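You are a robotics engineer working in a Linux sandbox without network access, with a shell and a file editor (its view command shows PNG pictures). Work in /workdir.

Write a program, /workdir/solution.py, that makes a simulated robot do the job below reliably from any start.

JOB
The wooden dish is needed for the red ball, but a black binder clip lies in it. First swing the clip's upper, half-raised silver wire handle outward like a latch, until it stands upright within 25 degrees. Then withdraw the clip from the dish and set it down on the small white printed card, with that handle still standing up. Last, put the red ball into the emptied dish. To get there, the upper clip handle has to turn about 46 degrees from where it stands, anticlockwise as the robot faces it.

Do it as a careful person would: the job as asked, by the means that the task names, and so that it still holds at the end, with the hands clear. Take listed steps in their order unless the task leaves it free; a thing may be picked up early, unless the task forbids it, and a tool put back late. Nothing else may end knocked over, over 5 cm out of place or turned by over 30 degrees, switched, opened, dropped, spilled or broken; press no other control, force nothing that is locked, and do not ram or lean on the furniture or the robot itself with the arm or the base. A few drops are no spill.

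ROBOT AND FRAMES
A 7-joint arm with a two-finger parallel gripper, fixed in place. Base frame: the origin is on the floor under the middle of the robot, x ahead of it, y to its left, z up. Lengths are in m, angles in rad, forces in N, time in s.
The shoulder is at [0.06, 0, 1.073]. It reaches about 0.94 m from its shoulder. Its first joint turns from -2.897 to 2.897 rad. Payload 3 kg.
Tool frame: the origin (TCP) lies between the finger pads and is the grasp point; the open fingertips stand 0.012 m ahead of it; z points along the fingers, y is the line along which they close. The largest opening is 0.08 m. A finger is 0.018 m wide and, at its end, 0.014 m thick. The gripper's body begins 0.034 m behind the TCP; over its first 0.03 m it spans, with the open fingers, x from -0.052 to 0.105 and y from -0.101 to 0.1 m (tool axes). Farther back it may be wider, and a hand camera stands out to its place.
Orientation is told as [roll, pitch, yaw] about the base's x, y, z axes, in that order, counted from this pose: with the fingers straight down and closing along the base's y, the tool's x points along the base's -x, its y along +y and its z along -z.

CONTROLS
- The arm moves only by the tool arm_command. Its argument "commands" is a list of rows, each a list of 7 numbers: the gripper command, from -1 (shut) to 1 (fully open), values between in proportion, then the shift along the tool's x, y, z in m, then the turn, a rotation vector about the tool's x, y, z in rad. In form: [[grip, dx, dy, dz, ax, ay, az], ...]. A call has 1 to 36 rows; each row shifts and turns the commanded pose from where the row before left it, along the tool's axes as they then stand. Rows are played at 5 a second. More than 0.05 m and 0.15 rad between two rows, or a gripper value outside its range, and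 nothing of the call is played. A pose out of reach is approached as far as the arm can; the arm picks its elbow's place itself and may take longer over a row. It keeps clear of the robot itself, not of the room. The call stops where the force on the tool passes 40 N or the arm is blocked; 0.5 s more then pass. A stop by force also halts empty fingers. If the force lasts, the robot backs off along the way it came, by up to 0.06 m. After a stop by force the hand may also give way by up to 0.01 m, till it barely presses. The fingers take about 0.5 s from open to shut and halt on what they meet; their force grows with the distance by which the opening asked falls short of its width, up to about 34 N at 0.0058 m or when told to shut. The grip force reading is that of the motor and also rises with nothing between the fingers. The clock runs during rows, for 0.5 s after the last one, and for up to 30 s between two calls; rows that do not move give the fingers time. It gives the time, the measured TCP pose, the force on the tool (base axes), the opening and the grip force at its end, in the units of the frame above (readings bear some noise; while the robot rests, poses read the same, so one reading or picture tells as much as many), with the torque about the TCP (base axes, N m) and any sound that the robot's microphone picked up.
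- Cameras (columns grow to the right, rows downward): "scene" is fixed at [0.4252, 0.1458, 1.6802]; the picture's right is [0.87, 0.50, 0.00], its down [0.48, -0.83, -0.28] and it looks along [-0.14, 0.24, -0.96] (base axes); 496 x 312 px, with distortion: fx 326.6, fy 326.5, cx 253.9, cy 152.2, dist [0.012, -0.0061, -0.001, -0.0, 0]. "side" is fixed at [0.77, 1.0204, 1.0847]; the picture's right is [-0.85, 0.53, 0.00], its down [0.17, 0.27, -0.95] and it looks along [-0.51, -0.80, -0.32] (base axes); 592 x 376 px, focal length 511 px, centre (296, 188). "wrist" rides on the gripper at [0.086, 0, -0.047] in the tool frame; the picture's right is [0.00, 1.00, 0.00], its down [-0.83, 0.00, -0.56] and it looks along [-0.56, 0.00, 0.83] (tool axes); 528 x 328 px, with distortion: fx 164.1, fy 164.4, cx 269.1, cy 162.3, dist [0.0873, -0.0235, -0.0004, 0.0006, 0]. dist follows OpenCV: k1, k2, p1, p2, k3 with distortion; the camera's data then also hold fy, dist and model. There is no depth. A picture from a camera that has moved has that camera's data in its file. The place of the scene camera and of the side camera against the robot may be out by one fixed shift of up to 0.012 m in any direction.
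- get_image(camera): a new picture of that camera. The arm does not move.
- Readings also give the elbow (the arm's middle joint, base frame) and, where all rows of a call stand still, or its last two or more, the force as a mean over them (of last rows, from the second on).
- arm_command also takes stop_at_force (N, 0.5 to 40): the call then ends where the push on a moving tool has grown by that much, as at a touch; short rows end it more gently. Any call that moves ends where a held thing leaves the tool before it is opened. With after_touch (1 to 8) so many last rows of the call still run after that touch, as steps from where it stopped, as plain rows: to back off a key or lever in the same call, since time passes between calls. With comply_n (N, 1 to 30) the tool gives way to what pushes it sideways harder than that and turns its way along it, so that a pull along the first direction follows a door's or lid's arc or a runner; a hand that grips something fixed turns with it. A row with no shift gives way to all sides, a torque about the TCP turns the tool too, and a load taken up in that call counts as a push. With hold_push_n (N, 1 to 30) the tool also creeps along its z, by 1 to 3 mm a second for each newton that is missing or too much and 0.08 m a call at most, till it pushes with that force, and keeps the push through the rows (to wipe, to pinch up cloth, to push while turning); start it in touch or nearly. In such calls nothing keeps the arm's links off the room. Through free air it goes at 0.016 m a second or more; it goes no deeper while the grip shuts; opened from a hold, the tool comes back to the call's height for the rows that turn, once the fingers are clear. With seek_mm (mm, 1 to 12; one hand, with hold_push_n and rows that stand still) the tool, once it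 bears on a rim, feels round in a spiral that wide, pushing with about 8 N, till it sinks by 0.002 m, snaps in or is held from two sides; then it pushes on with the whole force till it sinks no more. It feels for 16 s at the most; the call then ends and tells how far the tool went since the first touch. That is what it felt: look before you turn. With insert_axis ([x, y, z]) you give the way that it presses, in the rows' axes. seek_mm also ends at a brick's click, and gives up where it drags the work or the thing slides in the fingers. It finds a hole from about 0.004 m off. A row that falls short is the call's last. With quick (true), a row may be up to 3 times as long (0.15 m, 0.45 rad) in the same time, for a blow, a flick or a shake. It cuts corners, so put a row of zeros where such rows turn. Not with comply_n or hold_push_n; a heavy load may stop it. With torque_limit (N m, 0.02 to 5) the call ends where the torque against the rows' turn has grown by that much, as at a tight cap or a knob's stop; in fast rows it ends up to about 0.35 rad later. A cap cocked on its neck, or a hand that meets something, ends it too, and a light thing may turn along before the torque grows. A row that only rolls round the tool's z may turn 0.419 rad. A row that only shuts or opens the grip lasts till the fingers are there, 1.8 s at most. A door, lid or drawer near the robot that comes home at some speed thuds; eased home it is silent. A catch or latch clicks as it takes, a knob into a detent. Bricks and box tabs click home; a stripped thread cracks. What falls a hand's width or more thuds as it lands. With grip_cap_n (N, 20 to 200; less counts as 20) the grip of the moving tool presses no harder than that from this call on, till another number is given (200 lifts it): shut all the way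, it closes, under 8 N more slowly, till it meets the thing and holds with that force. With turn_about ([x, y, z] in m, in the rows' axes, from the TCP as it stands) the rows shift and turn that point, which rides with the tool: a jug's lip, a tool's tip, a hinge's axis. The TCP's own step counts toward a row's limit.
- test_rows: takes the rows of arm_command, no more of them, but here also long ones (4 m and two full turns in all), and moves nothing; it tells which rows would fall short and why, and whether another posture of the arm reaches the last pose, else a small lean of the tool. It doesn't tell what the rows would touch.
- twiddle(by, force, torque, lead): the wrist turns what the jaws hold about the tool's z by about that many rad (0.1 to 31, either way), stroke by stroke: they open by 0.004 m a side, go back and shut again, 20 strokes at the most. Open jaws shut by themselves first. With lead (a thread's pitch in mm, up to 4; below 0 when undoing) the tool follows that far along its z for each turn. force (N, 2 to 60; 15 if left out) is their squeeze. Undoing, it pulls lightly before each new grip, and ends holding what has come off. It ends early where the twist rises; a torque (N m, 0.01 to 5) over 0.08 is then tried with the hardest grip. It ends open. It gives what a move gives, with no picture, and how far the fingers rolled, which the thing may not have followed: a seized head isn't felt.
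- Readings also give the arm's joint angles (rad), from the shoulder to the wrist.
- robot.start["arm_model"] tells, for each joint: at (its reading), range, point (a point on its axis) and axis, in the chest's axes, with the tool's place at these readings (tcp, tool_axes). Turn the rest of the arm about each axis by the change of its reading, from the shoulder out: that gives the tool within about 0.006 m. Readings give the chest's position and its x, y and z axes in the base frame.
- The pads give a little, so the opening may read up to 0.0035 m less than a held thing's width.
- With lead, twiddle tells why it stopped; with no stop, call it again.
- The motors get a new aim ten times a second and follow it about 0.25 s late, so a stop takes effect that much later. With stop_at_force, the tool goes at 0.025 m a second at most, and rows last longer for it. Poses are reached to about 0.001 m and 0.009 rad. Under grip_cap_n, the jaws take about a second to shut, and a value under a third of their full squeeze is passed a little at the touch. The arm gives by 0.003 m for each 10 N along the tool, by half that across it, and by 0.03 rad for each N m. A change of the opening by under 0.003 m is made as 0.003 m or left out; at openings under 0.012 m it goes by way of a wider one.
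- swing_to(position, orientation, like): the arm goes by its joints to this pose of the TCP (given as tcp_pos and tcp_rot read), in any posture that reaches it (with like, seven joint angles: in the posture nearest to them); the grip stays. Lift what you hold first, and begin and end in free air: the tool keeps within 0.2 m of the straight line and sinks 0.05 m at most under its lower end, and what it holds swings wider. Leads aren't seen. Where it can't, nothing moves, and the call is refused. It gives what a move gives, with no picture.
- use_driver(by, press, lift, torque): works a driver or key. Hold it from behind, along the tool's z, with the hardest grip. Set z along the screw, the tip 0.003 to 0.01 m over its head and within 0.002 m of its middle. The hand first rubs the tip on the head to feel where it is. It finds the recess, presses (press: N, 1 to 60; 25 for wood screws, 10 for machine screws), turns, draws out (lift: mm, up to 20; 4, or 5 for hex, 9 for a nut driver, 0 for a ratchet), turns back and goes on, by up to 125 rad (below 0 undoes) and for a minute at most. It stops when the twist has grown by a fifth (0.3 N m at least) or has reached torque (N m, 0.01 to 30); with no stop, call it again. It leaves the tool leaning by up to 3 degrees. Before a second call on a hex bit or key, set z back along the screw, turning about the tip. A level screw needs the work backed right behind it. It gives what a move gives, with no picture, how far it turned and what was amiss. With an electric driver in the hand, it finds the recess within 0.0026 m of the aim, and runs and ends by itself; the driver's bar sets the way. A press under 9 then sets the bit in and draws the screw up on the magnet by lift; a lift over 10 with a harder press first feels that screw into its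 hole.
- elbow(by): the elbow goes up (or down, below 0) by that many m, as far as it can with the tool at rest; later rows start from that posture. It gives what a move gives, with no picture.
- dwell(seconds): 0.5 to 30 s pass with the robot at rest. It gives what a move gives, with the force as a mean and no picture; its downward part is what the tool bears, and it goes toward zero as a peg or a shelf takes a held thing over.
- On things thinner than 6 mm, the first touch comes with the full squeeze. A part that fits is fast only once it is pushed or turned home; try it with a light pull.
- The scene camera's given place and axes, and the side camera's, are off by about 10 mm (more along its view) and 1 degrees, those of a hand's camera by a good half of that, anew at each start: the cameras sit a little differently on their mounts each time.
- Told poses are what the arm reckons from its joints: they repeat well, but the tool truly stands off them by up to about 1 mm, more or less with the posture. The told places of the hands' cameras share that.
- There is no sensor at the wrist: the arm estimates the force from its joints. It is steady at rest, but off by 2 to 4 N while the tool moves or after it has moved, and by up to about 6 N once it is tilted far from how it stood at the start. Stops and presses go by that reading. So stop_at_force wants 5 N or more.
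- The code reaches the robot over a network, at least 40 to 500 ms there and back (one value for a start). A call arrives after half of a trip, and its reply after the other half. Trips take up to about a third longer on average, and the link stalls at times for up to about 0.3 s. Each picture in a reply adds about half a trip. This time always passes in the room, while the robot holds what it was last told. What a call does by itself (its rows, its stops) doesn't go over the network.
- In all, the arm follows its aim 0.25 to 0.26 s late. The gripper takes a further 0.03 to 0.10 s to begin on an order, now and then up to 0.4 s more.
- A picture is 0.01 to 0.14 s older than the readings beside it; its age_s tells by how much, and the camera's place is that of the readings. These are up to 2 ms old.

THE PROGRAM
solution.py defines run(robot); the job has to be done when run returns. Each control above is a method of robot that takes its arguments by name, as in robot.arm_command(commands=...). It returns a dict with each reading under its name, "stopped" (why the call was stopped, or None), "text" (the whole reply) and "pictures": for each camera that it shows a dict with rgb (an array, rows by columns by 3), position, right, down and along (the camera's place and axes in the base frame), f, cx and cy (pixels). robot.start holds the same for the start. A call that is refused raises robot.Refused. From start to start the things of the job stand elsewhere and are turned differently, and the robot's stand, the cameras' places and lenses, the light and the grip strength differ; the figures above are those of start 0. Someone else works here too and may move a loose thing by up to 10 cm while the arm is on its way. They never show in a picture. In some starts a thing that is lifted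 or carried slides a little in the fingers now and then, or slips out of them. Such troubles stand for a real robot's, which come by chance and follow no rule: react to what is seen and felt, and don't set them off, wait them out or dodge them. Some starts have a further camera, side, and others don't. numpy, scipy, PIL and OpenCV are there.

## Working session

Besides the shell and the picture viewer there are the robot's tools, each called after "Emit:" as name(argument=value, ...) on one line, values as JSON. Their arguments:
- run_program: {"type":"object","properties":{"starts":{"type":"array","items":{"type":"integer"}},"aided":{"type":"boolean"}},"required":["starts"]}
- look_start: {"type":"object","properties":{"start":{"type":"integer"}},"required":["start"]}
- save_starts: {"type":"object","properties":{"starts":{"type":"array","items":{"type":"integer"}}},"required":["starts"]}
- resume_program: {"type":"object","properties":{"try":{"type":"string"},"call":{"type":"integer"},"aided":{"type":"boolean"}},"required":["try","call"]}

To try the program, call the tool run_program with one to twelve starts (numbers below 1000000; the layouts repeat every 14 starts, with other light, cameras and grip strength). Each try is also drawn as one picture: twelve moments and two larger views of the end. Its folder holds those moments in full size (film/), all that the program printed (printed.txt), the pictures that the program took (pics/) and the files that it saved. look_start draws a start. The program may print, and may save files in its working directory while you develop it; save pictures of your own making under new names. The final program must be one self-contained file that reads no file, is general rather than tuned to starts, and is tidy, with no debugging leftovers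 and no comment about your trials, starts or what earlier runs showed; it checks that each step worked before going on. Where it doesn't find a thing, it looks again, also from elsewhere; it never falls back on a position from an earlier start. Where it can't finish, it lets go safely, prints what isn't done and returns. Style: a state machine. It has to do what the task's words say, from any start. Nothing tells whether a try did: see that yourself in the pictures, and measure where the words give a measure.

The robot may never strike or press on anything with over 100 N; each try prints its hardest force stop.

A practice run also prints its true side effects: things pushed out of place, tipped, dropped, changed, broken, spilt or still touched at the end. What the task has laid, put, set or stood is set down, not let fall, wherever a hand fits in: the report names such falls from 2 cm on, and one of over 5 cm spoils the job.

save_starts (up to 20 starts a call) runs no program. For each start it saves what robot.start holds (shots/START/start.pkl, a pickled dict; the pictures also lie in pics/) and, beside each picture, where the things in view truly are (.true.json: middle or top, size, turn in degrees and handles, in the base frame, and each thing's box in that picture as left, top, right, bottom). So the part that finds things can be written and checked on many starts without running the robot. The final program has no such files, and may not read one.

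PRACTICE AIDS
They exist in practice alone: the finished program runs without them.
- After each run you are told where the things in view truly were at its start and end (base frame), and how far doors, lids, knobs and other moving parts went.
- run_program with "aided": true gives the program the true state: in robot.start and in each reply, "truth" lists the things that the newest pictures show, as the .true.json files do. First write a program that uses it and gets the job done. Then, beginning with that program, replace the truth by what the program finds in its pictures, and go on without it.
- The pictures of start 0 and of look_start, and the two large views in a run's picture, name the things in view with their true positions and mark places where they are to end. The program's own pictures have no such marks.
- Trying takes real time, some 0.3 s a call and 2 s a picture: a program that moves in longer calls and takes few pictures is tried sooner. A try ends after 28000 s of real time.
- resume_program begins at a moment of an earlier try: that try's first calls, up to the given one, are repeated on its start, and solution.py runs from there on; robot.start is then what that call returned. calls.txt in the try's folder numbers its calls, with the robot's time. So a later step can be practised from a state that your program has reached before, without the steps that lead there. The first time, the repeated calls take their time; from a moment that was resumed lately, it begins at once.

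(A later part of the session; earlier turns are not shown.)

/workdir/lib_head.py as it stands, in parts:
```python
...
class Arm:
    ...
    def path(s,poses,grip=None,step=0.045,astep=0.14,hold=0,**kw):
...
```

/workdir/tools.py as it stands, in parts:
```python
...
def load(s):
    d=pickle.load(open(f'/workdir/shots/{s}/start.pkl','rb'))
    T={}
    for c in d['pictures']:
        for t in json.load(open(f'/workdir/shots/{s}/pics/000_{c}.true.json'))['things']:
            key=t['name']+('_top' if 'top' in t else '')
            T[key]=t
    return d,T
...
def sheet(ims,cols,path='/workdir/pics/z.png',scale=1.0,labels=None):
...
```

Emit:
run_program(starts=[2,3,4,5,6,7,8,9,10,11], aided=true)

```text
start 2: the program ran to its end; ended at 81 s after 72 calls; force stops 0; side effects: none; picture: runs/004_start2/film.png
truly, at the start (base frame, m): upper clip handle middle [0.427, 0.591, 0.771], turned to 44.3 degrees (shut 0.0, open 145.0); binder clip middle [0.41, 0.608, 0.76], turned -135.0 degrees; white card middle [0.177, 0.29, 0.75], turned -100.0 degrees; red ball middle [0.616, 0.17, 0.773], turned -135.0 degrees; wooden dish top [0.424, 0.594, 0.754], turned -135.0 degrees
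truly, at the end (base frame, m): upper clip handle middle [0.186, 0.286, 0.772], turned to 89.4 degrees (shut 0.0, open 145.0); white card middle [0.177, 0.29, 0.75], turned -100.0 degrees; red ball middle [0.424, 0.594, 0.77], turned -79.0 degrees; wooden dish top [0.424, 0.594, 0.754], turned -135.0 degrees; wooden dish middle [0.424, 0.594, 0.765], turned -135.0 degrees; cardboard chute middle [0.388, 0.31, 0.792], turned -135.0 degrees; white power cable middle [0.699, 0.473, 0.753]; cardboard sheet middle [0.534, 0.276, 0.751], turned -137.0 degrees; duct tape roll middle [0.487, 0.229, 0.777], turned -135.0 degrees; lower clip handle middle [0.204, 0.276, 0.751], turned to 0.1 degrees (shut 0.0, open 176.0); binder clip jaw middle [0.177, 0.29, 0.758], turned to -0.0 degrees (shut 0.0, open 28.0); marker pen middle [0.82, 0.594, 0.759], turned -65.0 degrees; white power plug middle [0.741, 0.339, 0.763], turned -170.0 degrees; cross screwdriver middle [0.803, 0.781, 0.765], turned -132.0 degrees
truly, parts that move: upper clip handle turns from 0 (shut) to 145 (open) degrees: 44.3 at the start, 44.3 to 89.9 on the way, 89.4 at the end; binder clip jaw turns from 0 (shut) to 28 (open) degrees: -0 at the start, -0 to -0 on the way, -0 at the end; lower clip handle turns from 0 (shut) to 176 (open) degrees: 0 at the start, 0 to 0.1 on the way, 0.1 at the end; left mouse button slides from 0 (shut) to 1 (open) mm: -0 at the start, -0 to -0 on the way, -0 at the end; right mouse button slides from 0 (shut) to 1 (open) mm: -0 at the start, -0 to -0 on the way, -0 at the end; mouse wheel turns from 0 (shut) to 360 (open) degrees: 0 at the start, 0 to 0 on the way, 0 at the end; monitor screen turns from 0 (shut) to 16 (open) degrees: -0 at the start, -0 to -0 on the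 way, -0 at the end

start 3: the program ran to its end; ended at 82 s after 72 calls; force stops 0; side effects: none; picture: runs/004_start3/film.png
truly, at the start (base frame, m): upper clip handle middle [0.497, 0.662, 0.771], turned to 44.3 degrees (shut 0.0, open 145.0); binder clip middle [0.481, 0.679, 0.76], turned -135.0 degrees; white card middle [0.342, 0.515, 0.75], turned 168.0 degrees; red ball middle [0.687, 0.24, 0.773], turned -135.0 degrees; wooden dish top [0.495, 0.665, 0.754], turned -135.0 degrees; monitor power button middle [0.64, 0.053, 0.834], slid to -0.0 (shut 0.0, open 0.002); left mouse button middle [0.404, 0.212, 0.774], slid to -0.0 (shut 0.0, open 0.001); mouse wheel middle [0.394, 0.202, 0.773], turned to 0.0 degrees (shut 0.0, open 360.0); right mouse button middle [0.383, 0.196, 0.774], slid to -0.0 (shut 0.0, open 0.001); mouse receiver plug middle [0.583, 0.089, 0.767], turned -67.0 degrees; beige computer lid middle [0.631, 0.098, 0.781], turned -157.0 degrees; monitor screen middle [0.766, 0.145, 0.95], turned to -0.0 degrees (shut 0.0, open 16.0); computer mouse middle [0.379, 0.223, 0.766], turned -143.0 degrees; green mini computer middle [0.631, 0.098, 0.763], turned -157.0 degrees; duct tape roll middle [0.557, 0.3, 0.777], turned -135.0 degrees; computer power plug middle [0.683, 0.107, 0.766], turned -67.0 degrees
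truly, at the end (base frame, m): upper clip handle middle [0.35, 0.51, 0.772], turned to 90.4 degrees (shut 0.0, open 145.0); binder clip middle [0.342, 0.516, 0.757], turned -127.0 degrees; white card middle [0.342, 0.515, 0.75], turned 168.0 degrees; red ball middle [0.496, 0.665, 0.77], turned -81.0 degrees; wooden dish top [0.495, 0.665, 0.754], turned -135.0 degrees; wooden dish middle [0.495, 0.665, 0.765], turned -135.0 degrees; lower clip handle middle [0.367, 0.497, 0.751], turned to 0.0 degrees (shut 0.0, open 176.0); binder clip jaw middle [0.342, 0.516, 0.758], turned to -0.0 degrees (shut 0.0, open 28.0); cardboard chute middle [0.459, 0.381, 0.792], turned -135.0 degrees; white power cable middle [0.77, 0.544, 0.753]; cardboard sheet middle [0.605, 0.346, 0.751], turned -137.0 degrees; duct tape roll middle [0.557, 0.3, 0.777], turned -135.0 degrees; three-pin coupler middle [0.795, 0.422, 0.751], turned -95.0 degrees; lamp shade middle [0.758, 0.721, 1.127], turned to -0.0 degrees (shut 0.0, open -35.0); three-pin plug middle [0.794, 0.41, 0.751], turned -5.0 degrees; marker pen middle [0.891, 0.665, 0.759], turned -65.0 degrees
truly, parts that move: upper clip handle turns from 0 (shut) to 145 (open) degrees: 44.3 at the start, 44.3 to 90.4 on the way, 90.4 at the end; monitor power button slides from 0 (shut) to 2 (open) mm: -0 at the start, -0 to -0 on the way, -0 at the end; left mouse button slides from 0 (shut) to 1 (open) mm: -0 at the start, -0 to -0 on the way, -0 at the end; mouse wheel turns from 0 (shut) to 360 (open) degrees: 0 at the start, 0 to 0 on the way, 0 at the end; right mouse button slides from 0 (shut) to 1 (open) mm: -0 at the start, -0 to -0 on the way, -0 at the end; monitor screen turns from 0 (shut) to 16 (open) degrees: -0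 at the start, -0 to -0 on the way, -0 at the end; binder clip jaw turns from 0 (shut) to 28 (open) degrees: -0 at the start, -0 to -0 on the way, -0 at the end; lower clip handle turns from 0 (shut) to 176 (open) degrees: 0 at the start, 0 to 0.1 on the way, 0 at the end

start 4: the program ran to its end; ended at 88 s after 72 calls; force stops 0; side effects: none; picture: runs/004_start4/film.png
truly, at the start (base frame, m): upper clip handle middle [0.427, 0.591, 0.771], turned to 44.3 degrees (shut 0.0, open 145.0); binder clip middle [0.41, 0.608, 0.76], turned -135.0 degrees; white card middle [0.262, 0.519, 0.75], turned -28.0 degrees; red ball middle [0.616, 0.17, 0.773], turned -135.0 degrees; wooden dish top [0.424, 0.594, 0.754], turned -135.0 degrees; cardboard chute middle [0.388, 0.31, 0.792], turned -135.0 degrees
truly, at the end (base frame, m): upper clip handle middle [0.271, 0.513, 0.772], turned to 88.0 degrees (shut 0.0, open 145.0); binder clip middle [0.262, 0.518, 0.757], turned -118.0 degrees; white card middle [0.262, 0.519, 0.75], turned -28.0 degrees; red ball middle [0.425, 0.594, 0.77], turned -80.0 degrees; wooden dish top [0.424, 0.594, 0.754], turned -135.0 degrees; wooden dish middle [0.424, 0.594, 0.765], turned -135.0 degrees; lower clip handle middle [0.289, 0.504, 0.751], turned to 0.1 degrees (shut 0.0, open 176.0); binder clip jaw middle [0.262, 0.518, 0.758], turned to -0.0 degrees (shut 0.0, open 28.0); cardboard chute middle [0.388, 0.31, 0.792], turned -135.0 degrees; white power cable middle [0.699, 0.473, 0.753]; cardboard sheet middle [0.534, 0.276, 0.751], turned -137.0 degrees; duct tape roll middle [0.487, 0.229, 0.777], turned -135.0 degrees; three-pin coupler middle [0.725, 0.351, 0.751], turned -95.0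 degrees; lamp shade middle [0.687, 0.651, 1.127], turned to -0.0 degrees (shut 0.0, open -35.0); three-pin plug middle [0.723, 0.339, 0.751], turned -5.0 degrees; marker pen middle [0.82, 0.594, 0.759], turned -65.0 degrees
truly, parts that move: upper clip handle turns from 0 (shut) to 145 (open) degrees: 44.3 at the start, 44.1 to 88 on the way, 88 at the end; binder clip jaw turns from 0 (shut) to 28 (open) degrees: -0 at the start, -0 to -0 on the way, -0 at the end; lower clip handle turns from 0 (shut) to 176 (open) degrees: 0 at the start, 0 to 0.1 on the way, 0.1 at the end; left mouse button slides from 0 (shut) to 1 (open) mm: -0 at the start, -0 to -0 on the way, -0 at the end; right mouse button slides from 0 (shut) to 1 (open) mm: -0 at the start, -0 to -0 on the way, -0 at the end; lamp shade turns from 0 (shut) to -35 (open) degrees: -0 at the start, -0 to -0 on the way, -0 at the end; mouse wheel turns from 0 (shut) to 360 (open) degrees: 0 at the start, 0 to 0 on the way, 0 at the end; monitor screen turns from 0 (shut) to 16 (open) degrees: -0 at the start, -0 to -0 on the way, -0 at the end

start 5: the program ran to its end; ended at 100 s after 72 calls; force stops 0; side effects: none; picture: runs/004_start5/film.png
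truly, at the start (base frame, m): upper clip handle middle [0.391, 0.698, 0.771], turned to 44.3 degrees (shut 0.0, open 145.0); binder clip middle [0.374, 0.714, 0.76], turned -135.0 degrees; white card middle [0.211, 0.617, 0.75], turned -3.0 degrees; red ball middle [0.581, 0.276, 0.773], turned -135.0 degrees; wooden dish top [0.389, 0.7, 0.754], turned -135.0 degrees; cardboard chute middle [0.353, 0.416, 0.792], turned -135.0 degrees; computer mouse middle [0.272, 0.258, 0.766], turned -143.0 degrees; right mouse button middle [0.277, 0.231, 0.774], slid to -0.0 (shut 0.0, open 0.001); left mouse button middle [0.297, 0.247, 0.774], slid to -0.0 (shut 0.0, open 0.001); duct tape roll middle [0.451, 0.335, 0.777], turned -135.0 degrees; cardboard sheet middle [0.499, 0.382, 0.751], turned -137.0 degrees
truly, at the end (base frame, m): upper clip handle middle [0.219, 0.614, 0.772], turned to 87.9 degrees (shut 0.0, open 145.0); binder clip middle [0.209, 0.617, 0.757], turned -111.0 degrees; white card middle [0.211, 0.617, 0.75], turned -3.0 degrees; red ball middle [0.39, 0.7, 0.77], turned -73.0 degrees; wooden dish top [0.389, 0.7, 0.754], turned -135.0 degrees; wooden dish middle [0.389, 0.7, 0.765], turned -135.0 degrees; lower clip handle middle [0.238, 0.606, 0.751], turned to 0.0 degrees (shut 0.0, open 176.0); binder clip jaw middle [0.21, 0.617, 0.758], turned to -0.0 degrees (shut 0.0, open 28.0); cardboard chute middle [0.353, 0.416, 0.792], turned -135.0 degrees; white power cable middle [0.664, 0.579, 0.753]; cardboard sheet middle [0.499, 0.382, 0.751], turned -137.0 degrees; duct tape roll middle [0.451, 0.335, 0.777], turned -135.0 degrees; three-pin coupler middle [0.689, 0.457, 0.751], turned -95.0 degrees; lamp shade middle [0.651, 0.757,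 1.127], turned to -0.0 degrees (shut 0.0, open -35.0); three-pin plug middle [0.688, 0.446, 0.751], turned -5.0 degrees; marker pen middle [0.785, 0.7, 0.759], turned -65.0 degrees
truly, parts that move: upper clip handle turns from 0 (shut) to 145 (open) degrees: 44.3 at the start, 44.1 to 88 on the way, 87.9 at the end; right mouse button slides from 0 (shut) to 1 (open) mm: -0 at the start, -0 to -0 on the way, -0 at the end; left mouse button slides from 0 (shut) to 1 (open) mm: -0 at the start, -0 to -0 on the way, -0 at the end; lower clip handle turns from 0 (shut) to 176 (open) degrees: 0 at the start, 0 to 0.1 on the way, 0 at the end; binder clip jaw turns from 0 (shut) to 28 (open) degrees: -0 at the start, -0 to -0 on the way, -0 at the end; lamp shade turns from 0 (shut) to -35 (open) degrees: -0 at the start, -0 to -0 on the way, -0 at the end; mouse wheel turns from 0 (shut) to 360 (open) degrees: 0 at the start, 0 to 0 on the way, 0 at the end; monitor screen turns from 0 (shut) to 16 (open) degrees: -0 at the start, -0 to -0 on the way, -0 at the end

start 6: the program ran to its end; ended at 103 s after 72 calls; force stops 0; side effects: none; picture: runs/004_start6/film.png
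truly, at the start (base frame, m): upper clip handle middle [0.391, 0.698, 0.771], turned to 44.3 degrees (shut 0.0, open 145.0); white card middle [0.266, 0.664, 0.75], turned -81.0 degrees; red ball middle [0.581, 0.276, 0.773], turned -135.0 degrees; wooden dish top [0.389, 0.7, 0.754], turned -135.0 degrees; computer mouse middle [0.272, 0.258, 0.766], turned -143.0 degrees; right mouse button middle [0.277, 0.231, 0.774], slid to -0.0 (shut 0.0, open 0.001); left mouse button middle [0.297, 0.247, 0.774], slid to -0.0 (shut 0.0, open 0.001); cardboard chute middle [0.353, 0.416, 0.792], turned -135.0 degrees
truly, at the end (base frame, m): upper clip handle middle [0.275, 0.659, 0.772], turned to 89.3 degrees (shut 0.0, open 145.0); binder clip middle [0.266, 0.663, 0.757], turned -115.0 degrees; white card middle [0.266, 0.664, 0.75], turned -81.0 degrees; red ball middle [0.39, 0.7, 0.77], turned -73.0 degrees; wooden dish top [0.389, 0.7, 0.754], turned -135.0 degrees; wooden dish middle [0.389, 0.7, 0.765], turned -135.0 degrees; lower clip handle middle [0.294, 0.65, 0.751], turned to 0.0 degrees (shut 0.0, open 176.0); binder clip jaw middle [0.266, 0.663, 0.758], turned to -0.0 degrees (shut 0.0, open 28.0); cardboard chute middle [0.353, 0.416, 0.792], turned -135.0 degrees; white power cable middle [0.664, 0.579, 0.753]; cardboard sheet middle [0.499, 0.382, 0.751], turned -137.0 degrees; duct tape roll middle [0.451, 0.335, 0.777], turned -135.0 degrees; three-pin coupler middle [0.689, 0.457, 0.751], turned -95.0 degrees; lamp shade middle [0.651, 0.757, 1.127], turned to -0.0 degrees (shut 0.0, open -35.0); marker pen middle [0.785, 0.7, 0.759], turned -65.0 degrees; white power plug middle [0.706, 0.446, 0.763], turned -170.0 degrees
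truly, parts that move: upper clip handle turns from 0 (shut) to 145 (open) degrees: 44.3 at the start, 44.3 to 89.3 on the way, 89.3 at the end; right mouse button slides from 0 (shut) to 1 (open) mm: -0 at the start, -0 to -0 on the way, -0 at the end; left mouse button slides from 0 (shut) to 1 (open) mm: -0 at the start, -0 to -0 on the way, -0 at the end; binder clip jaw turns from 0 (shut) to 28 (open) degrees: -0 at the start, -0 to -0 on the way, -0 at the end; lamp shade turns from 0 (shut) to -35 (open) degrees: -0 at the start, -0 to -0 on the way, -0 at the end; lower clip handle turns from 0 (shut) to 176 (open) degrees: 0 at the start, 0 to 0.1 on the way, 0 at the end; mouse wheel turns from 0 (shut) to 360 (open) degrees: 0 at the start, 0 to 0 on the way, 0 at the end; monitor screen turns from 0 (shut) to 16 (open) degrees: -0 at the start, -0 to -0 on the way, -0 at the end

start 7: the program ran to its end; ended at 82 s after 72 calls; force stops 0; side effects: none; picture: runs/004_start7/film.png
truly, at the start (base frame, m): upper clip handle middle [0.462, 0.627, 0.771], turned to 44.3 degrees (shut 0.0, open 145.0); binder clip middle [0.445, 0.644, 0.76], turned -135.0 degrees; white card middle [0.159, 0.354, 0.75], turned 70.0 degrees; red ball middle [0.652, 0.205, 0.773], turned -135.0 degrees; wooden dish top [0.46, 0.629, 0.754], turned -135.0 degrees
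truly, at the end (base frame, m): upper clip handle middle [0.168, 0.351, 0.772], turned to 90.0 degrees (shut 0.0, open 145.0); binder clip middle [0.158, 0.353, 0.757], turned -101.0 degrees; white card middle [0.159, 0.354, 0.75], turned 70.0 degrees; red ball middle [0.46, 0.629, 0.77], turned -81.0 degrees; wooden dish top [0.46, 0.629, 0.754], turned -135.0 degrees; wooden dish middle [0.46, 0.629, 0.765], turned -135.0 degrees; cardboard chute middle [0.424, 0.345, 0.792], turned -135.0 degrees; white power cable middle [0.735, 0.509, 0.753]; cardboard sheet middle [0.57, 0.311, 0.751], turned -137.0 degrees; duct tape roll middle [0.522, 0.264, 0.777], turned -135.0 degrees; three-pin coupler middle [0.76, 0.386, 0.751], turned -95.0 degrees; lamp shade middle [0.722, 0.686, 1.127], turned to -0.0 degrees (shut 0.0, open -35.0); lower clip handle middle [0.188, 0.347, 0.751], turned to 0.1 degrees (shut 0.0, open 176.0); three-pin plug middle [0.759, 0.375, 0.751], turned -5.0 degrees; marker pen middle [0.856, 0.629, 0.759], turned -65.0 degrees; white power plug middle [0.777, 0.375, 0.763], turned -170.0 degrees
truly, parts that move: upper clip handle turns from 0 (shut) to 145 (open) degrees: 44.3 at the start, 44.2 to 90.4 on the way, 90 at the end; binder clip jaw turns from 0 (shut) to 28 (open) degrees: -0 at the start, -0 to -0 on the way, -0 at the end; lower clip handle turns from 0 (shut) to 176 (open) degrees: 0 at the start, 0 to 0.1 on the way, 0.1 at the end; left mouse button slides from 0 (shut) to 1 (open) mm: -0 at the start, -0 to -0 on the way, -0 at the end; right mouse button slides from 0 (shut) to 1 (open) mm: -0 at the start, -0 to -0 on the way, -0 at the end; lamp shade turns from 0 (shut) to -35 (open) degrees: -0 at the start, -0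 to -0 on the way, -0 at the end; mouse wheel turns from 0 (shut) to 360 (open) degrees: 0 at the start, 0 to 0 on the way, 0 at the end; monitor screen turns from 0 (shut) to 16 (open) degrees: -0 at the start, -0 to -0 on the way, -0 at the end

start 8: the program ran to its end; ended at 100 s after 72 calls; force stops 0; side effects: none; picture: runs/004_start8/film.png
truly, at the start (base frame, m): upper clip handle middle [0.427, 0.662, 0.771], turned to 44.3 degrees (shut 0.0, open 145.0); binder clip middle [0.41, 0.679, 0.76], turned -135.0 degrees; white card middle [0.168, 0.501, 0.75], turned -28.0 degrees; red ball middle [0.616, 0.24, 0.773], turned -135.0 degrees; wooden dish top [0.424, 0.665, 0.754], turned -135.0 degrees; cardboard chute middle [0.388, 0.381, 0.792], turned -135.0 degrees; computer mouse middle [0.308, 0.223, 0.766], turned -143.0 degrees
truly, at the end (base frame, m): upper clip handle middle [0.179, 0.497, 0.772], turned to 85.0 degrees (shut 0.0, open 145.0); binder clip middle [0.168, 0.501, 0.757], turned -109.0 degrees; white card middle [0.168, 0.501, 0.75], turned -28.0 degrees; red ball middle [0.421, 0.667, 0.77], turned -76.0 degrees; wooden dish top [0.423, 0.666, 0.754], turned -135.0 degrees; wooden dish middle [0.423, 0.666, 0.765], turned -135.0 degrees; lower clip handle middle [0.197, 0.491, 0.751], turned to 0.1 degrees (shut 0.0, open 176.0); cardboard chute middle [0.388, 0.381, 0.792], turned -135.0 degrees; white power cable middle [0.699, 0.544, 0.753]; binder clip jaw middle [0.169, 0.501, 0.758], turned to -0.0 degrees (shut 0.0, open 28.0); cardboard sheet middle [0.534, 0.346, 0.751], turned -137.0 degrees; duct tape roll middle [0.487, 0.3, 0.777], turned -135.0 degrees; three-pin coupler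 middle [0.725, 0.422, 0.751], turned -95.0 degrees; lamp shade middle [0.687, 0.721, 1.127], turned to -0.0 degrees (shut 0.0, open -35.0); three-pin plug middle [0.723, 0.41, 0.751], turned -5.0 degrees; marker pen middle [0.82, 0.665, 0.759], turned -65.0 degrees
truly, parts that move: upper clip handle turns from 0 (shut) to 145 (open) degrees: 44.3 at the start, 43.6 to 85.2 on the way, 85 at the end; binder clip jaw turns from 0 (shut) to 28 (open) degrees: -0 at the start, -0 to -0 on the way, -0 at the end; lower clip handle turns from 0 (shut) to 176 (open) degrees: 0 at the start, 0 to 0.1 on the way, 0.1 at the end; left mouse button slides from 0 (shut) to 1 (open) mm: -0 at the start, -0 to -0 on the way, -0 at the end; right mouse button slides from 0 (shut) to 1 (open) mm: -0 at the start, -0 to -0 on the way, -0 at the end; lamp shade turns from 0 (shut) to -35 (open) degrees: -0 at the start, -0 to -0 on the way, -0 at the end; mouse wheel turns from 0 (shut) to 360 (open) degrees: 0 at the start, 0 to 0 on the way, 0 at the end; monitor screen turns from 0 (shut) to 16 (open) degrees: -0 at the start, -0 to -0 on the way, -0 at the end

start 9: the program ran to its end; ended at 84 s after 72 calls; force stops 0; side effects: none; picture: runs/004_start9/film.png
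truly, at the start (base frame, m): upper clip handle middle [0.391, 0.698, 0.771], turned to 44.3 degrees (shut 0.0, open 145.0); white card middle [0.217, 0.695, 0.75], turned 174.0 degrees; red ball middle [0.581, 0.276, 0.773], turned -135.0 degrees; wooden dish top [0.389, 0.7, 0.754], turned -135.0 degrees; monitor power button middle [0.534, 0.088, 0.834], slid to -0.0 (shut 0.0, open 0.002); monitor screen middle [0.66, 0.18, 0.95], turned to -0.0 degrees (shut 0.0, open 16.0); left mouse button middle [0.297, 0.247, 0.774], slid to -0.0 (shut 0.0, open 0.001); duct tape roll middle [0.451, 0.335, 0.777], turned -135.0 degrees; mouse receiver plug middle [0.477, 0.124, 0.767], turned -67.0 degrees; beige computer lid middle [0.525, 0.134, 0.781], turned -157.0 degrees; mouse wheel middle [0.288, 0.238, 0.773], turned to 0.0 degrees (shut 0.0, open 360.0); right mouse button middle [0.277, 0.231, 0.774], slid to -0.0 (shut 0.0, open 0.001); green mini computer middle [0.525, 0.134, 0.763], turned -157.0 degrees; computer mouse middle [0.272, 0.258, 0.766], turned -143.0 degrees; cardboard chute middle [0.353, 0.416, 0.792], turned -135.0 degrees; computer power plug middle [0.577, 0.143, 0.766], turned -67.0 degrees
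truly, at the end (base frame, m): upper clip handle middle [0.227, 0.693, 0.772], turned to 86.8 degrees (shut 0.0, open 145.0); white card middle [0.217, 0.695, 0.75], turned 174.0 degrees; red ball middle [0.388, 0.699, 0.77], turned -73.0 degrees; wooden dish top [0.389, 0.7, 0.754], turned -135.0 degrees; wooden dish middle [0.389, 0.7, 0.765], turned -135.0 degrees; lower clip handle middle [0.246, 0.686, 0.751], turned to 0.1 degrees (shut 0.0, open 176.0); cardboard chute middle [0.353, 0.416, 0.792], turned -135.0 degrees; white power cable middle [0.664, 0.579, 0.753]; cardboard sheet middle [0.499, 0.382, 0.751], turned -137.0 degrees; duct tape roll middle [0.451, 0.335, 0.777], turned -135.0 degrees; three-pin coupler middle [0.689, 0.457, 0.751], turned -95.0 degrees; lamp shade middle [0.651, 0.757, 1.127], turned to -0.0 degrees (shut 0.0, open -35.0); three-pin plug middle [0.688, 0.446, 0.751], turned -5.0 degrees; marker pen middle [0.785, 0.7, 0.759], turned -65.0 degrees; white power plug middle [0.706, 0.446, 0.763], turned -170.0 degrees; cross screwdriver middle [0.767, 0.888, 0.765], turned -132.0 degrees
truly, parts that move: upper clip handle turns from 0 (shut) to 145 (open) degrees: 44.3 at the start, 44.1 to 86.9 on the way, 86.8 at the end; monitor power button slides from 0 (shut) to 2 (open) mm: -0 at the start, -0 to -0 on the way, -0 at the end; monitor screen turns from 0 (shut) to 16 (open) degrees: -0 at the start, -0 to -0 on the way, -0 at the end; left mouse button slides from 0 (shut) to 1 (open) mm: -0 at the start, -0 to -0 on the way, -0 at the end; mouse wheel turns from 0 (shut) to 360 (open) degrees: 0 at the start, 0 to 0 on the way, 0 at the end; right mouse button slides from 0 (shut) to 1 (open) mm: -0 at the start, -0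 to -0 on the way, -0 at the end; lower clip handle turns from 0 (shut) to 176 (open) degrees: 0 at the start, 0 to 0.1 on the way, 0.1 at the end; binder clip jaw turns from 0 (shut) to 28 (open) degrees: -0 at the start, -0 to -0 on the way, -0 at the end

start 10: the program ran to its end; ended at 99 s after 82 calls; force stops 0; side effects: none; picture: runs/004_start10/film.png
truly, at the start (base frame, m): upper clip handle middle [0.462, 0.698, 0.771], turned to 44.3 degrees (shut 0.0, open 145.0); white card middle [0.124, 0.472, 0.75], turned 49.0 degrees; red ball middle [0.652, 0.276, 0.773], turned -135.0 degrees; wooden dish top [0.459, 0.7, 0.754], turned -135.0 degrees; monitor power button middle [0.605, 0.088, 0.834], slid to -0.0 (shut 0.0, open 0.002); mouse receiver plug middle [0.548, 0.124, 0.767], turned -67.0 degrees; monitor screen middle [0.731, 0.18, 0.95], turned to -0.0 degrees (shut 0.0, open 16.0); beige computer lid middle [0.595, 0.134, 0.781], turned -157.0 degrees; left mouse button middle [0.368, 0.247, 0.774], slid to -0.0 (shut 0.0, open 0.001); mouse wheel middle [0.359, 0.238, 0.773], turned to 0.0 degrees (shut 0.0, open 360.0); right mouse button middle [0.348, 0.231, 0.774], slid to -0.0 (shut 0.0, open 0.001); green mini computer middle [0.595, 0.134, 0.763], turned -157.0 degrees; computer mouse middle [0.343, 0.259, 0.766], turned -143.0 degrees; duct tape roll middle [0.522, 0.335, 0.777], turned -135.0 degrees; video lead middle [0.676, 0.063, 0.772]; card reader lead middle [0.651, 0.028, 0.763]
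truly, at the end (base frame, m): upper clip handle middle [0.142, 0.464, 0.772], turned to 78.6 degrees (shut 0.0, open 145.0); white card middle [0.124, 0.472, 0.75], turned 49.0 degrees; red ball middle [0.458, 0.698, 0.77], turned -78.0 degrees; wooden dish top [0.459, 0.7, 0.754], turned -135.0 degrees; wooden dish middle [0.459, 0.7, 0.765], turned -135.0 degrees; cardboard chute middle [0.424, 0.416, 0.792], turned -135.0 degrees; white power cable middle [0.734, 0.579, 0.753]; cardboard sheet middle [0.57, 0.382, 0.751], turned -137.0 degrees; duct tape roll middle [0.522, 0.335, 0.777], turned -135.0 degrees; lower clip handle middle [0.158, 0.459, 0.751], turned to 0.0 degrees (shut 0.0, open 176.0); lamp shade middle [0.722, 0.757, 1.127], turned to -0.0 degrees (shut 0.0, open -35.0); marker pen middle [0.855, 0.7, 0.759], turned -65.0 degrees; binder clip jaw middle [0.129, 0.468, 0.758], turned to -0.0 degrees (shut 0.0, open 28.0); white power plug middle [0.776, 0.446, 0.763], turned -170.0 degrees; cross screwdriver middle [0.838, 0.888, 0.765], turned -132.0 degrees
truly, parts that move: upper clip handle turns from 0 (shut) to 145 (open) degrees: 44.3 at the start, 44.3 to 78.7 on the way, 78.6 at the end; monitor power button slides from 0 (shut) to 2 (open) mm: -0 at the start, -0 to -0 on the way, -0 at the end; monitor screen turns from 0 (shut) to 16 (open) degrees: -0 at the start, -0 to -0 on the way, -0 at the end; left mouse button slides from 0 (shut) to 1 (open) mm: -0 at the start, -0 to -0 on the way, -0 at the end; mouse wheel turns from 0 (shut) to 360 (open) degrees: 0 at the start, 0 to 0 on the way, 0 at the end; right mouse button slides from 0 (shut) to 1 (open) mm: -0 at the start, -0 to -0 on the way, -0 at the end; binder clip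 jaw turns from 0 (shut) to 28 (open) degrees: -0 at the start, -0 to -0 on the way, -0 at the end; lower clip handle turns from 0 (shut) to 176 (open) degrees: 0 at the start, 0 to 0.2 on the way, 0 at the end
SHORT [-0.01261855  0.00471157 -0.00078991]
LOST CLIP

start 11: the program ran to its end; ended at 91 s after 72 calls; force stops 0; side effects: none; picture: runs/004_start11/film.png
truly, at the start (base frame, m): upper clip handle middle [0.427, 0.662, 0.771], turned to 44.3 degrees (shut 0.0, open 145.0); binder clip middle [0.41, 0.679, 0.76], turned -135.0 degrees; white card middle [0.185, 0.567, 0.75], turned -86.0 degrees; red ball middle [0.616, 0.24, 0.773], turned -135.0 degrees; wooden dish top [0.424, 0.665, 0.754], turned -135.0 degrees; cardboard chute middle [0.388, 0.381, 0.792], turned -135.0 degrees; duct tape roll middle [0.487, 0.3, 0.777], turned -135.0 degrees; left mouse button middle [0.333, 0.212, 0.774], slid to -0.0 (shut 0.0, open 0.001); mouse wheel middle [0.324, 0.202, 0.773], turned to 0.0 degrees (shut 0.0, open 360.0); right mouse button middle [0.312, 0.196, 0.774], slid to -0.0 (shut 0.0, open 0.001); monitor screen middle [0.696, 0.145, 0.95], turned to -0.0 degrees (shut 0.0, open 16.0); computer mouse middle [0.308, 0.223, 0.766], turned -143.0 degrees; monitor power button middle [0.569, 0.053, 0.834], slid to -0.0 (shut 0.0, open 0.002); cardboard sheet middle [0.534, 0.346, 0.751], turned -137.0 degrees; beige computer lid middle [0.56, 0.098, 0.781], turned -157.0 degrees; mouse receiver plug middle [0.513, 0.089, 0.767], turned -67.0 degrees
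truly, at the end (base frame, m): upper clip handle middle [0.194, 0.564, 0.772], turned to 89.6 degrees (shut 0.0, open 145.0); binder clip middle [0.185, 0.568, 0.757], turned -111.0 degrees; white card middle [0.185, 0.567, 0.75], turned -86.0 degrees; red ball middle [0.424, 0.665, 0.77], turned -76.0 degrees; wooden dish top [0.424, 0.665, 0.754], turned -135.0 degrees; wooden dish middle [0.424, 0.665, 0.765], turned -135.0 degrees; lower clip handle middle [0.214, 0.557, 0.751], turned to 0.0 degrees (shut 0.0, open 176.0); binder clip jaw middle [0.185, 0.567, 0.758], turned to -0.0 degrees (shut 0.0, open 28.0); cardboard chute middle [0.388, 0.381, 0.792], turned -135.0 degrees; white power cable middle [0.699, 0.544, 0.753]; cardboard sheet middle [0.534, 0.346, 0.751], turned -137.0 degrees; duct tape roll middle [0.487, 0.3, 0.777], turned -135.0 degrees; lamp shade middle [0.687, 0.721, 1.127], turned to -0.0 degrees (shut 0.0, open -35.0); marker pen middle [0.82, 0.665, 0.759], turned -65.0 degrees; white power plug middle [0.741, 0.41, 0.763], turned -170.0 degrees; cross screwdriver middle [0.802, 0.852, 0.765], turned -132.0 degrees
truly, parts that move: upper clip handle turns from 0 (shut) to 145 (open) degrees: 44.3 at the start, 44.2 to 89.7 on the way, 89.6 at the end; left mouse button slides from 0 (shut) to 1 (open) mm: -0 at the start, -0 to -0 on the way, -0 at the end; mouse wheel turns from 0 (shut) to 360 (open) degrees: 0 at the start, 0 to 0 on the way, 0 at the end; right mouse button slides from 0 (shut) to 1 (open) mm: -0 at the start, -0 to -0 on the way, -0 at the end; monitor screen turns from 0 (shut) to 16 (open) degrees: -0 at the start, -0 to -0 on the way, -0 at the end; monitor power button slides from 0 (shut) to 2 (open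) mm: -0 at the start, -0 to -0 on the way, -0 at the end; binder clip jaw turns from 0 (shut) to 28 (open) degrees: -0 at the start, -0 to -0 on the way, -0 at the end; lower clip handle turns from 0 (shut) to 176 (open) degrees: 0 at the start, 0 to 0.1 on the way, 0 at the end
```

```bash
cd /workdir; sed -n '10,45p' runs/004_start10/log.txt | sed -e "s/, 'white.*//" -e "s/'upper cli'/h/;s/'binder cl'/c/;s/'wooden di'/d/;s/, None//g" | cut -c1-220 | head -26; echo;  grep -E "^(at|shut|swung|chk0|held|lifted|balldown|done)" runs/004_start8/log.txt | sed -e "s/, 'white.*//" -e "s/'upper cli'/h/;s/'binder cl'/c/;s/'wooden di'/d/;s/, None//g"| cut -c1-220; python3 -c "
import pickle,glob
for f in sorted(glob.glob('runs/004_start10/*swung*pkl')+glob.glob('runs/004_start10/*lifted*pkl')+glob.glob('runs/004_start10/*overcard*pkl')+glob.glob('runs/004_start8/*swung*pkl')):
    p,d,T=pickle.load(open(f,'rb')); print(f,d['stopped'],d['text'][:260].replace('\n',' | '))
"
```

```text
dish7 21.8 q [0.953, 1.365, 0.091, 0.449, 0.136, 1.353, 1.459] gap 0.0799 {h: ([0.462, 0.698, 0.771], 44.3), c: ([0.445, 0.714, 0.76], -135.0, 0), d: ([0.459, 0.7, 0.754], -135.0)
pre 23.9 q [0.658, 1.208, 0.387, 0.956, 0.424, 1.028, 1.361] gap 0.0346 {h: ([0.462, 0.698, 0.771], 44.3), c: ([0.445, 0.714, 0.76], -135.0, 0), d: ([0.459, 0.7, 0.754], -135.0)
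at 25.9 q [0.721, 1.319, 0.389, 0.85, 0.419, 1.005, 1.379] gap 0.0346 {h: ([0.462, 0.698, 0.771], 44.3), c: ([0.445, 0.714, 0.76], -135.0, 0), d: ([0.459, 0.7, 0.754], -135.0)
shut 27.6 q [0.724, 1.328, 0.389, 0.831, 0.414, 1.019, 1.377] gap 0.0162 {h: ([0.462, 0.697, 0.772], 44.3), c: ([0.446, 0.714, 0.761], -136.0, 0), d: ([0.459, 0.7, 0.754], -135.0)
swung 30.5 q [1.044, 1.396, 0.012, 0.522, 0.056, 1.206, 1.813] gap 0.0162 {h: ([0.454, 0.704, 0.777], 78.2), c: ([0.445, 0.714, 0.762], -136.0, 4), d: ([0.459, 0.7, 0.754], -135.0)
chk0 33.0 q [1.042, 1.253, 0.01, 0.67, 0.058, 1.201, 1.813] gap 0.0342 {h: ([0.455, 0.704, 0.775], 78.0), c: ([0.446, 0.713, 0.76], -136.0, 0), d: ([0.459, 0.7, 0.754], -135.0)
chk1 34.8 q [1.028, 1.356, 0.065, 0.469, -0.009, 1.319, 1.241] gap 0.0799 {h: ([0.455, 0.704, 0.775], 78.0), c: ([0.446, 0.713, 0.76], -136.0, 0), d: ([0.459, 0.7, 0.754], -135.0)
card0 38.7 q [0.915, 0.117, 0.503, 2.566, -0.134, 0.478, 0.098] gap 0.0799 {h: ([0.455, 0.704, 0.775], 78.0), c: ([0.446, 0.713, 0.76], -136.0, 0), d: ([0.459, 0.7, 0.754], -135.0)
card1 41.3 q [1.087, 0.258, 0.326, 2.482, -0.194, 0.419, 1.147] gap 0.0799 {h: ([0.455, 0.704, 0.775], 78.0), c: ([0.446, 0.713, 0.76], -136.0, 0), d: ([0.459, 0.7, 0.754], -135.0)
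pre2 44.8 q [1.058, 1.335, 0.003, 0.496, -0.003, 1.314, 1.864] gap 0.034 {h: ([0.455, 0.704, 0.775], 78.0), c: ([0.446, 0.713, 0.76], -136.0, 0), d: ([0.459, 0.7, 0.754], -135.0)
held 48.5 q [1.056, 1.415, 0.003, 0.436, -0.003, 1.288, 1.862] gap 0.0 {h: ([0.453, 0.701, 0.775], 77.6), c: ([0.443, 0.711, 0.76], -138.0, 0), d: ([0.459, 0.7, 0.754], -135.0)
lifted 50.8 q [1.059, 1.363, -0.009, 0.497, 0.009, 1.281, 1.861] gap 0.0 {h: ([0.453, 0.701, 0.775], 77.5), c: ([0.443, 0.711, 0.76], -138.0, 0), d: ([0.459, 0.7, 0.754], -135.0)
lost 52.3 q [1.059, 1.267, -0.007, 0.546, 0.007, 1.328, 1.852] gap 0.0799 {h: ([0.453, 0.701, 0.775], 77.5), c: ([0.443, 0.711, 0.76], -138.0, 0), d: ([0.459, 0.7, 0.754], -135.0)
lost 52.3 q [1.059, 1.267, -0.007, 0.546, 0.007, 1.328, 1.852] gap 0.0799 {h: ([0.453, 0.701, 0.775], 77.5), c: ([0.443, 0.711, 0.76], -138.0, 0), d: ([0.459, 0.7, 0.754], -135.0)
pre2 54.0 q [1.063, 1.237, -0.014, 0.675, 0.012, 1.229, 1.897] gap 0.05 {h: ([0.453, 0.701, 0.775], 77.5), c: ([0.443, 0.711, 0.76], -138.0, 0), d: ([0.459, 0.7, 0.754], -135.0)
held 57.6 q [1.061, 1.388, -0.012, 0.534, 0.012, 1.22, 1.89] gap 0.0162 {h: ([0.453, 0.701, 0.776], 77.6), c: ([0.443, 0.711, 0.761], -138.0, 0), d: ([0.459, 0.7, 0.754], -135.0)
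lifted 59.5 q [1.061, 1.286, -0.012, 0.634, 0.012, 1.223, 1.89] gap 0.0164 {h: ([0.454, 0.7, 0.805], 76.0), c: ([0.446, 0.708, 0.788], -138.0, 9), d: ([0.459, 0.7, 0.754], -135.0)
overcard 64.6 q [1.246, 0.286, 0.141, 2.48, -0.113, 0.375, 1.752] gap 0.016 {h: ([0.139, 0.467, 0.803], 78.7), c: ([0.128, 0.47, 0.787], -110.0, 7), d: ([0.459, 0.7, 0.754], -135.0)
down 67.3 q [1.248, 0.363, 0.129, 2.466, -0.127, 0.314, 1.754] gap 0.016 {h: ([0.14, 0.466, 0.776], 78.6), c: ([0.129, 0.469, 0.76], -110.0, 7), d: ([0.459, 0.7, 0.754], -135.0)
placed0 69.8 q [1.218, 0.222, 0.169, 2.489, -0.073, 0.431, 1.716] gap 0.034 {h: ([0.142, 0.464, 0.772], 78.6), c: ([0.129, 0.469, 0.757], -109.0, 0), d: ([0.459, 0.7, 0.754], -135.0)
placed1 73.4 q [0.984, 0.312, 0.41, 2.433, -0.302, 0.438, 0.344] gap 0.0799 {h: ([0.142, 0.464, 0.772], 78.6), c: ([0.129, 0.469, 0.757], -109.0, 0), d: ([0.459, 0.7, 0.754], -135.0)
ball0 79.1 q [0.609, 0.49, -0.108, 1.778, 0.063, 0.878, 1.616] gap 0.0799 {h: ([0.142, 0.464, 0.772], 78.6), c: ([0.129, 0.469, 0.757], -109.0, 0), d: ([0.459, 0.7, 0.754], -135.0)
ball 79.1 q [0.609, 0.49, -0.108, 1.778, 0.063, 0.878, 1.616] gap 0.0799 {h: ([0.142, 0.464, 0.772], 78.6), c: ([0.129, 0.469, 0.757], -109.0, 0), d: ([0.459, 0.7, 0.754], -135.0)
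ball1 81.0 q [0.536, 0.637, -0.106, 1.801, 0.094, 0.709, 1.52] gap 0.0799 {h: ([0.142, 0.464, 0.772], 78.6), c: ([0.129, 0.469, 0.757], -109.0, 0), d: ([0.459, 0.7, 0.754], -135.0)
ballheld 85.1 q [0.529, 0.752, -0.096, 1.775, 0.108, 0.62, 1.513] gap 0.0317 {h: ([0.142, 0.464, 0.772], 78.6), c: ([0.129, 0.469, 0.757], -109.0, 0), d: ([0.459, 0.7, 0.754], -135.0)
balllift 87.2 q [0.534, 0.663, -0.105, 1.801, 0.106, 0.681, 1.517] gap 0.0317 {h: ([0.142, 0.464, 0.772], 78.6), c: ([0.129, 0.469, 0.757], -109.0, 0), d: ([0.459, 0.7, 0.754], -135.0)

at 29.0 q [0.838, 1.052, 0.131, 1.265, 0.806, 0.911, 1.148] gap 0.0341 {h: ([0.427, 0.662, 0.771], 44.3), c: ([0.41, 0.679, 0.76], -135.0, 0), d: ([0.424, 0.665, 0.754], -135.0)
shut 31.2 q [0.838, 1.052, 0.133, 1.269, 0.808, 0.909, 1.145] gap 0.0163 {h: ([0.427, 0.662, 0.771], 43.6), c: ([0.409, 0.679, 0.76], -134.0, 0), d: ([0.424, 0.665, 0.754], -135.0)
swung 34.8 q [1.316, 1.108, -0.351, 1.108, 0.297, 0.995, 1.768] gap 0.0163 {h: ([0.416, 0.674, 0.775], 84.7), c: ([0.408, 0.681, 0.76], -134.0, 0), d: ([0.423, 0.665, 0.754], -135.0)
chk0 37.8 q [1.326, 1.025, -0.361, 1.148, 0.281, 1.038, 1.766] gap 0.0342 {h: ([0.416, 0.674, 0.775], 84.8), c: ([0.408, 0.681, 0.76], -134.0, 0), d: ([0.423, 0.665, 0.754], -135.0)
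held 55.5 q [1.23, 1.073, -0.227, 1.143, 0.251, 0.949, 1.742] gap 0.0163 {h: ([0.416, 0.674, 0.776], 85.1), c: ([0.408, 0.682, 0.761], -133.0, 0), d: ([0.423, 0.666, 0.754], -135.0)
lifted 57.7 q [1.257, 1.018, -0.265, 1.164, 0.265, 0.991, 1.738] gap 0.0163 {h: ([0.416, 0.674, 0.809], 85.1), c: ([0.408, 0.682, 0.793], -133.0, 1), d: ([0.423, 0.666, 0.754], -135.0)
balldown 96.8 q [1.124, 1.077, -0.079, 1.155, 0.089, 0.915, 1.161] gap 0.0317 {h: ([0.179, 0.497, 0.772], 85.0), c: ([0.168, 0.501, 0.757], -109.0, 0), d: ([0.423, 0.666, 0.754], -135.0)
done 99.8 q [1.127, 0.963, -0.082, 1.199, 0.082, 0.984, 1.164] gap 0.0417 {h: ([0.179, 0.497, 0.772], 85.0), c: ([0.168, 0.501, 0.757], -109.0, 0), d: ([0.423, 0.666, 0.754], -135.0)
runs/004_start10/14_swung_wrist.pkl None time: 30.5 | tcp_pos: [0.4537, 0.7037, 0.788] | tcp_rot: [0.0, 0.066, -0.787] | wrist_force: [0.2, 0.3, -0.1] | ft_torque: [-0.06, -0.11, -0.07] | finger_gap: 0.0162 | grasp_force: 18.6 | joint angles: [1.044, 1.396, 0.012, 0.522, 0.056, 1.206, 1.813] | elbow: [0.223, 0.2818,
runs/004_start10/21_lifted_wrist.pkl None time: 50.8 | tcp_pos: [0.4556, 0.7022, 0.8199] | tcp_rot: [0.002, 0.0, -0.805] | wrist_force: [-0.1, -0.3, 0.6] | ft_torque: [0.13, 0.11, -0.02] | finger_gap: 0.0 | grasp_force: 19.2 | joint angles: [1.059, 1.363, -0.009, 0.497, 0.009, 1.281, 1.861] | elbow: [0.2201, 0.2841, 
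runs/004_start10/26_lifted_wrist.pkl None time: 59.5 | tcp_pos: [0.4547, 0.6996, 0.8213] | tcp_rot: [-0.002, -0.002, -0.836] | wrist_force: [-0.1, -1.6, 0.2] | ft_torque: [0.16, -0.04, -0.03] | finger_gap: 0.0164 | grasp_force: 19.5 | joint angles: [1.061, 1.286, -0.012, 0.634, 0.012, 1.223, 1.89] | elbow: [0.2202, 0
runs/004_start10/27_overcard_wrist.pkl None time: 64.6 | tcp_pos: [0.1387, 0.4685, 0.8207] | tcp_rot: [0.005, -0.002, -0.265] | wrist_force: [-1.5, 0.2, 0.1] | ft_torque: [0.01, -0.05, 0.05] | finger_gap: 0.016 | grasp_force: 18.0 | joint angles: [1.246, 0.286, 0.141, 2.48, -0.113, 0.375, 1.752] | elbow: [0.102, 0.163,
runs/004_start8/14_swung_wrist.pkl None time: 34.8 | tcp_pos: [0.4165, 0.6734, 0.7887] | tcp_rot: [0.002, -0.07, -0.785] | wrist_force: [-0.9, -0.2, 4.0] | ft_torque: [-0.07, -0.19, -0.12] | finger_gap: 0.0163 | grasp_force: 17.6 | joint angles: [1.316, 1.108, -0.351, 1.108, 0.297, 0.995, 1.768] | elbow: [0.1671, 0
```

```bash
cd /workdir; python3 -c "
from tools import *
fs=[glob.glob(f'runs/004_start10/{n}_*.pkl')[0] for n in (12,13,14,19,20,25,26,27)]
for f in fs:
    p,d,T=pickle.load(open(f,'rb')); print(os.path.basename(f),d['tcp_pos'],d['tcp_rot'],d['finger_gap'],T['upper clip handle']['handles'],T['upper clip handle']['pivot'])
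sheet([pickle.load(open(f,'rb'))[0]['rgb'][130:310,170:370] for f in fs],4,scale=2.2,labels=[os.path.basename(f)[:-10] for f in fs])
"
```

```text
12_at_wrist.pkl [0.4676, 0.6918, 0.7806] [-0.002, 0.728, -0.791] 0.0346 [[0.47, 0.689, 0.786]] [0.454, 0.706, 0.757]
13_shut_wrist.pkl [0.468, 0.6917, 0.7801] [-0.003, 0.728, -0.782] 0.0162 [[0.47, 0.689, 0.787]] [0.454, 0.706, 0.757]
14_swung_wrist.pkl [0.4537, 0.7037, 0.788] [0.0, 0.066, -0.787] 0.0162 [[0.454, 0.704, 0.796]] [0.454, 0.705, 0.759]
19_pre2_wrist.pkl [0.4554, 0.7024, 0.8402] [-0.003, 0.0, -0.804] 0.034 [[0.456, 0.702, 0.794]] [0.454, 0.705, 0.757]
20_held_wrist.pkl [0.4558, 0.7012, 0.8064] [0.002, 0.0, -0.805] 0.0 [[0.454, 0.699, 0.794]] [0.452, 0.702, 0.757]
25_held_wrist.pkl [0.454, 0.699, 0.7873] [-0.002, 0.0, -0.836] 0.0162 [[0.454, 0.699, 0.795]] [0.451, 0.702, 0.757]
26_lifted_wrist.pkl [0.4547, 0.6996, 0.8213] [-0.002, -0.002, -0.836] 0.0164 [[0.454, 0.7, 0.824]] [0.455, 0.699, 0.786]
27_overcard_wrist.pkl [0.1387, 0.4685, 0.8207] [0.005, -0.002, -0.265] 0.016 [[0.139, 0.468, 0.822]] [0.139, 0.465, 0.784]
```

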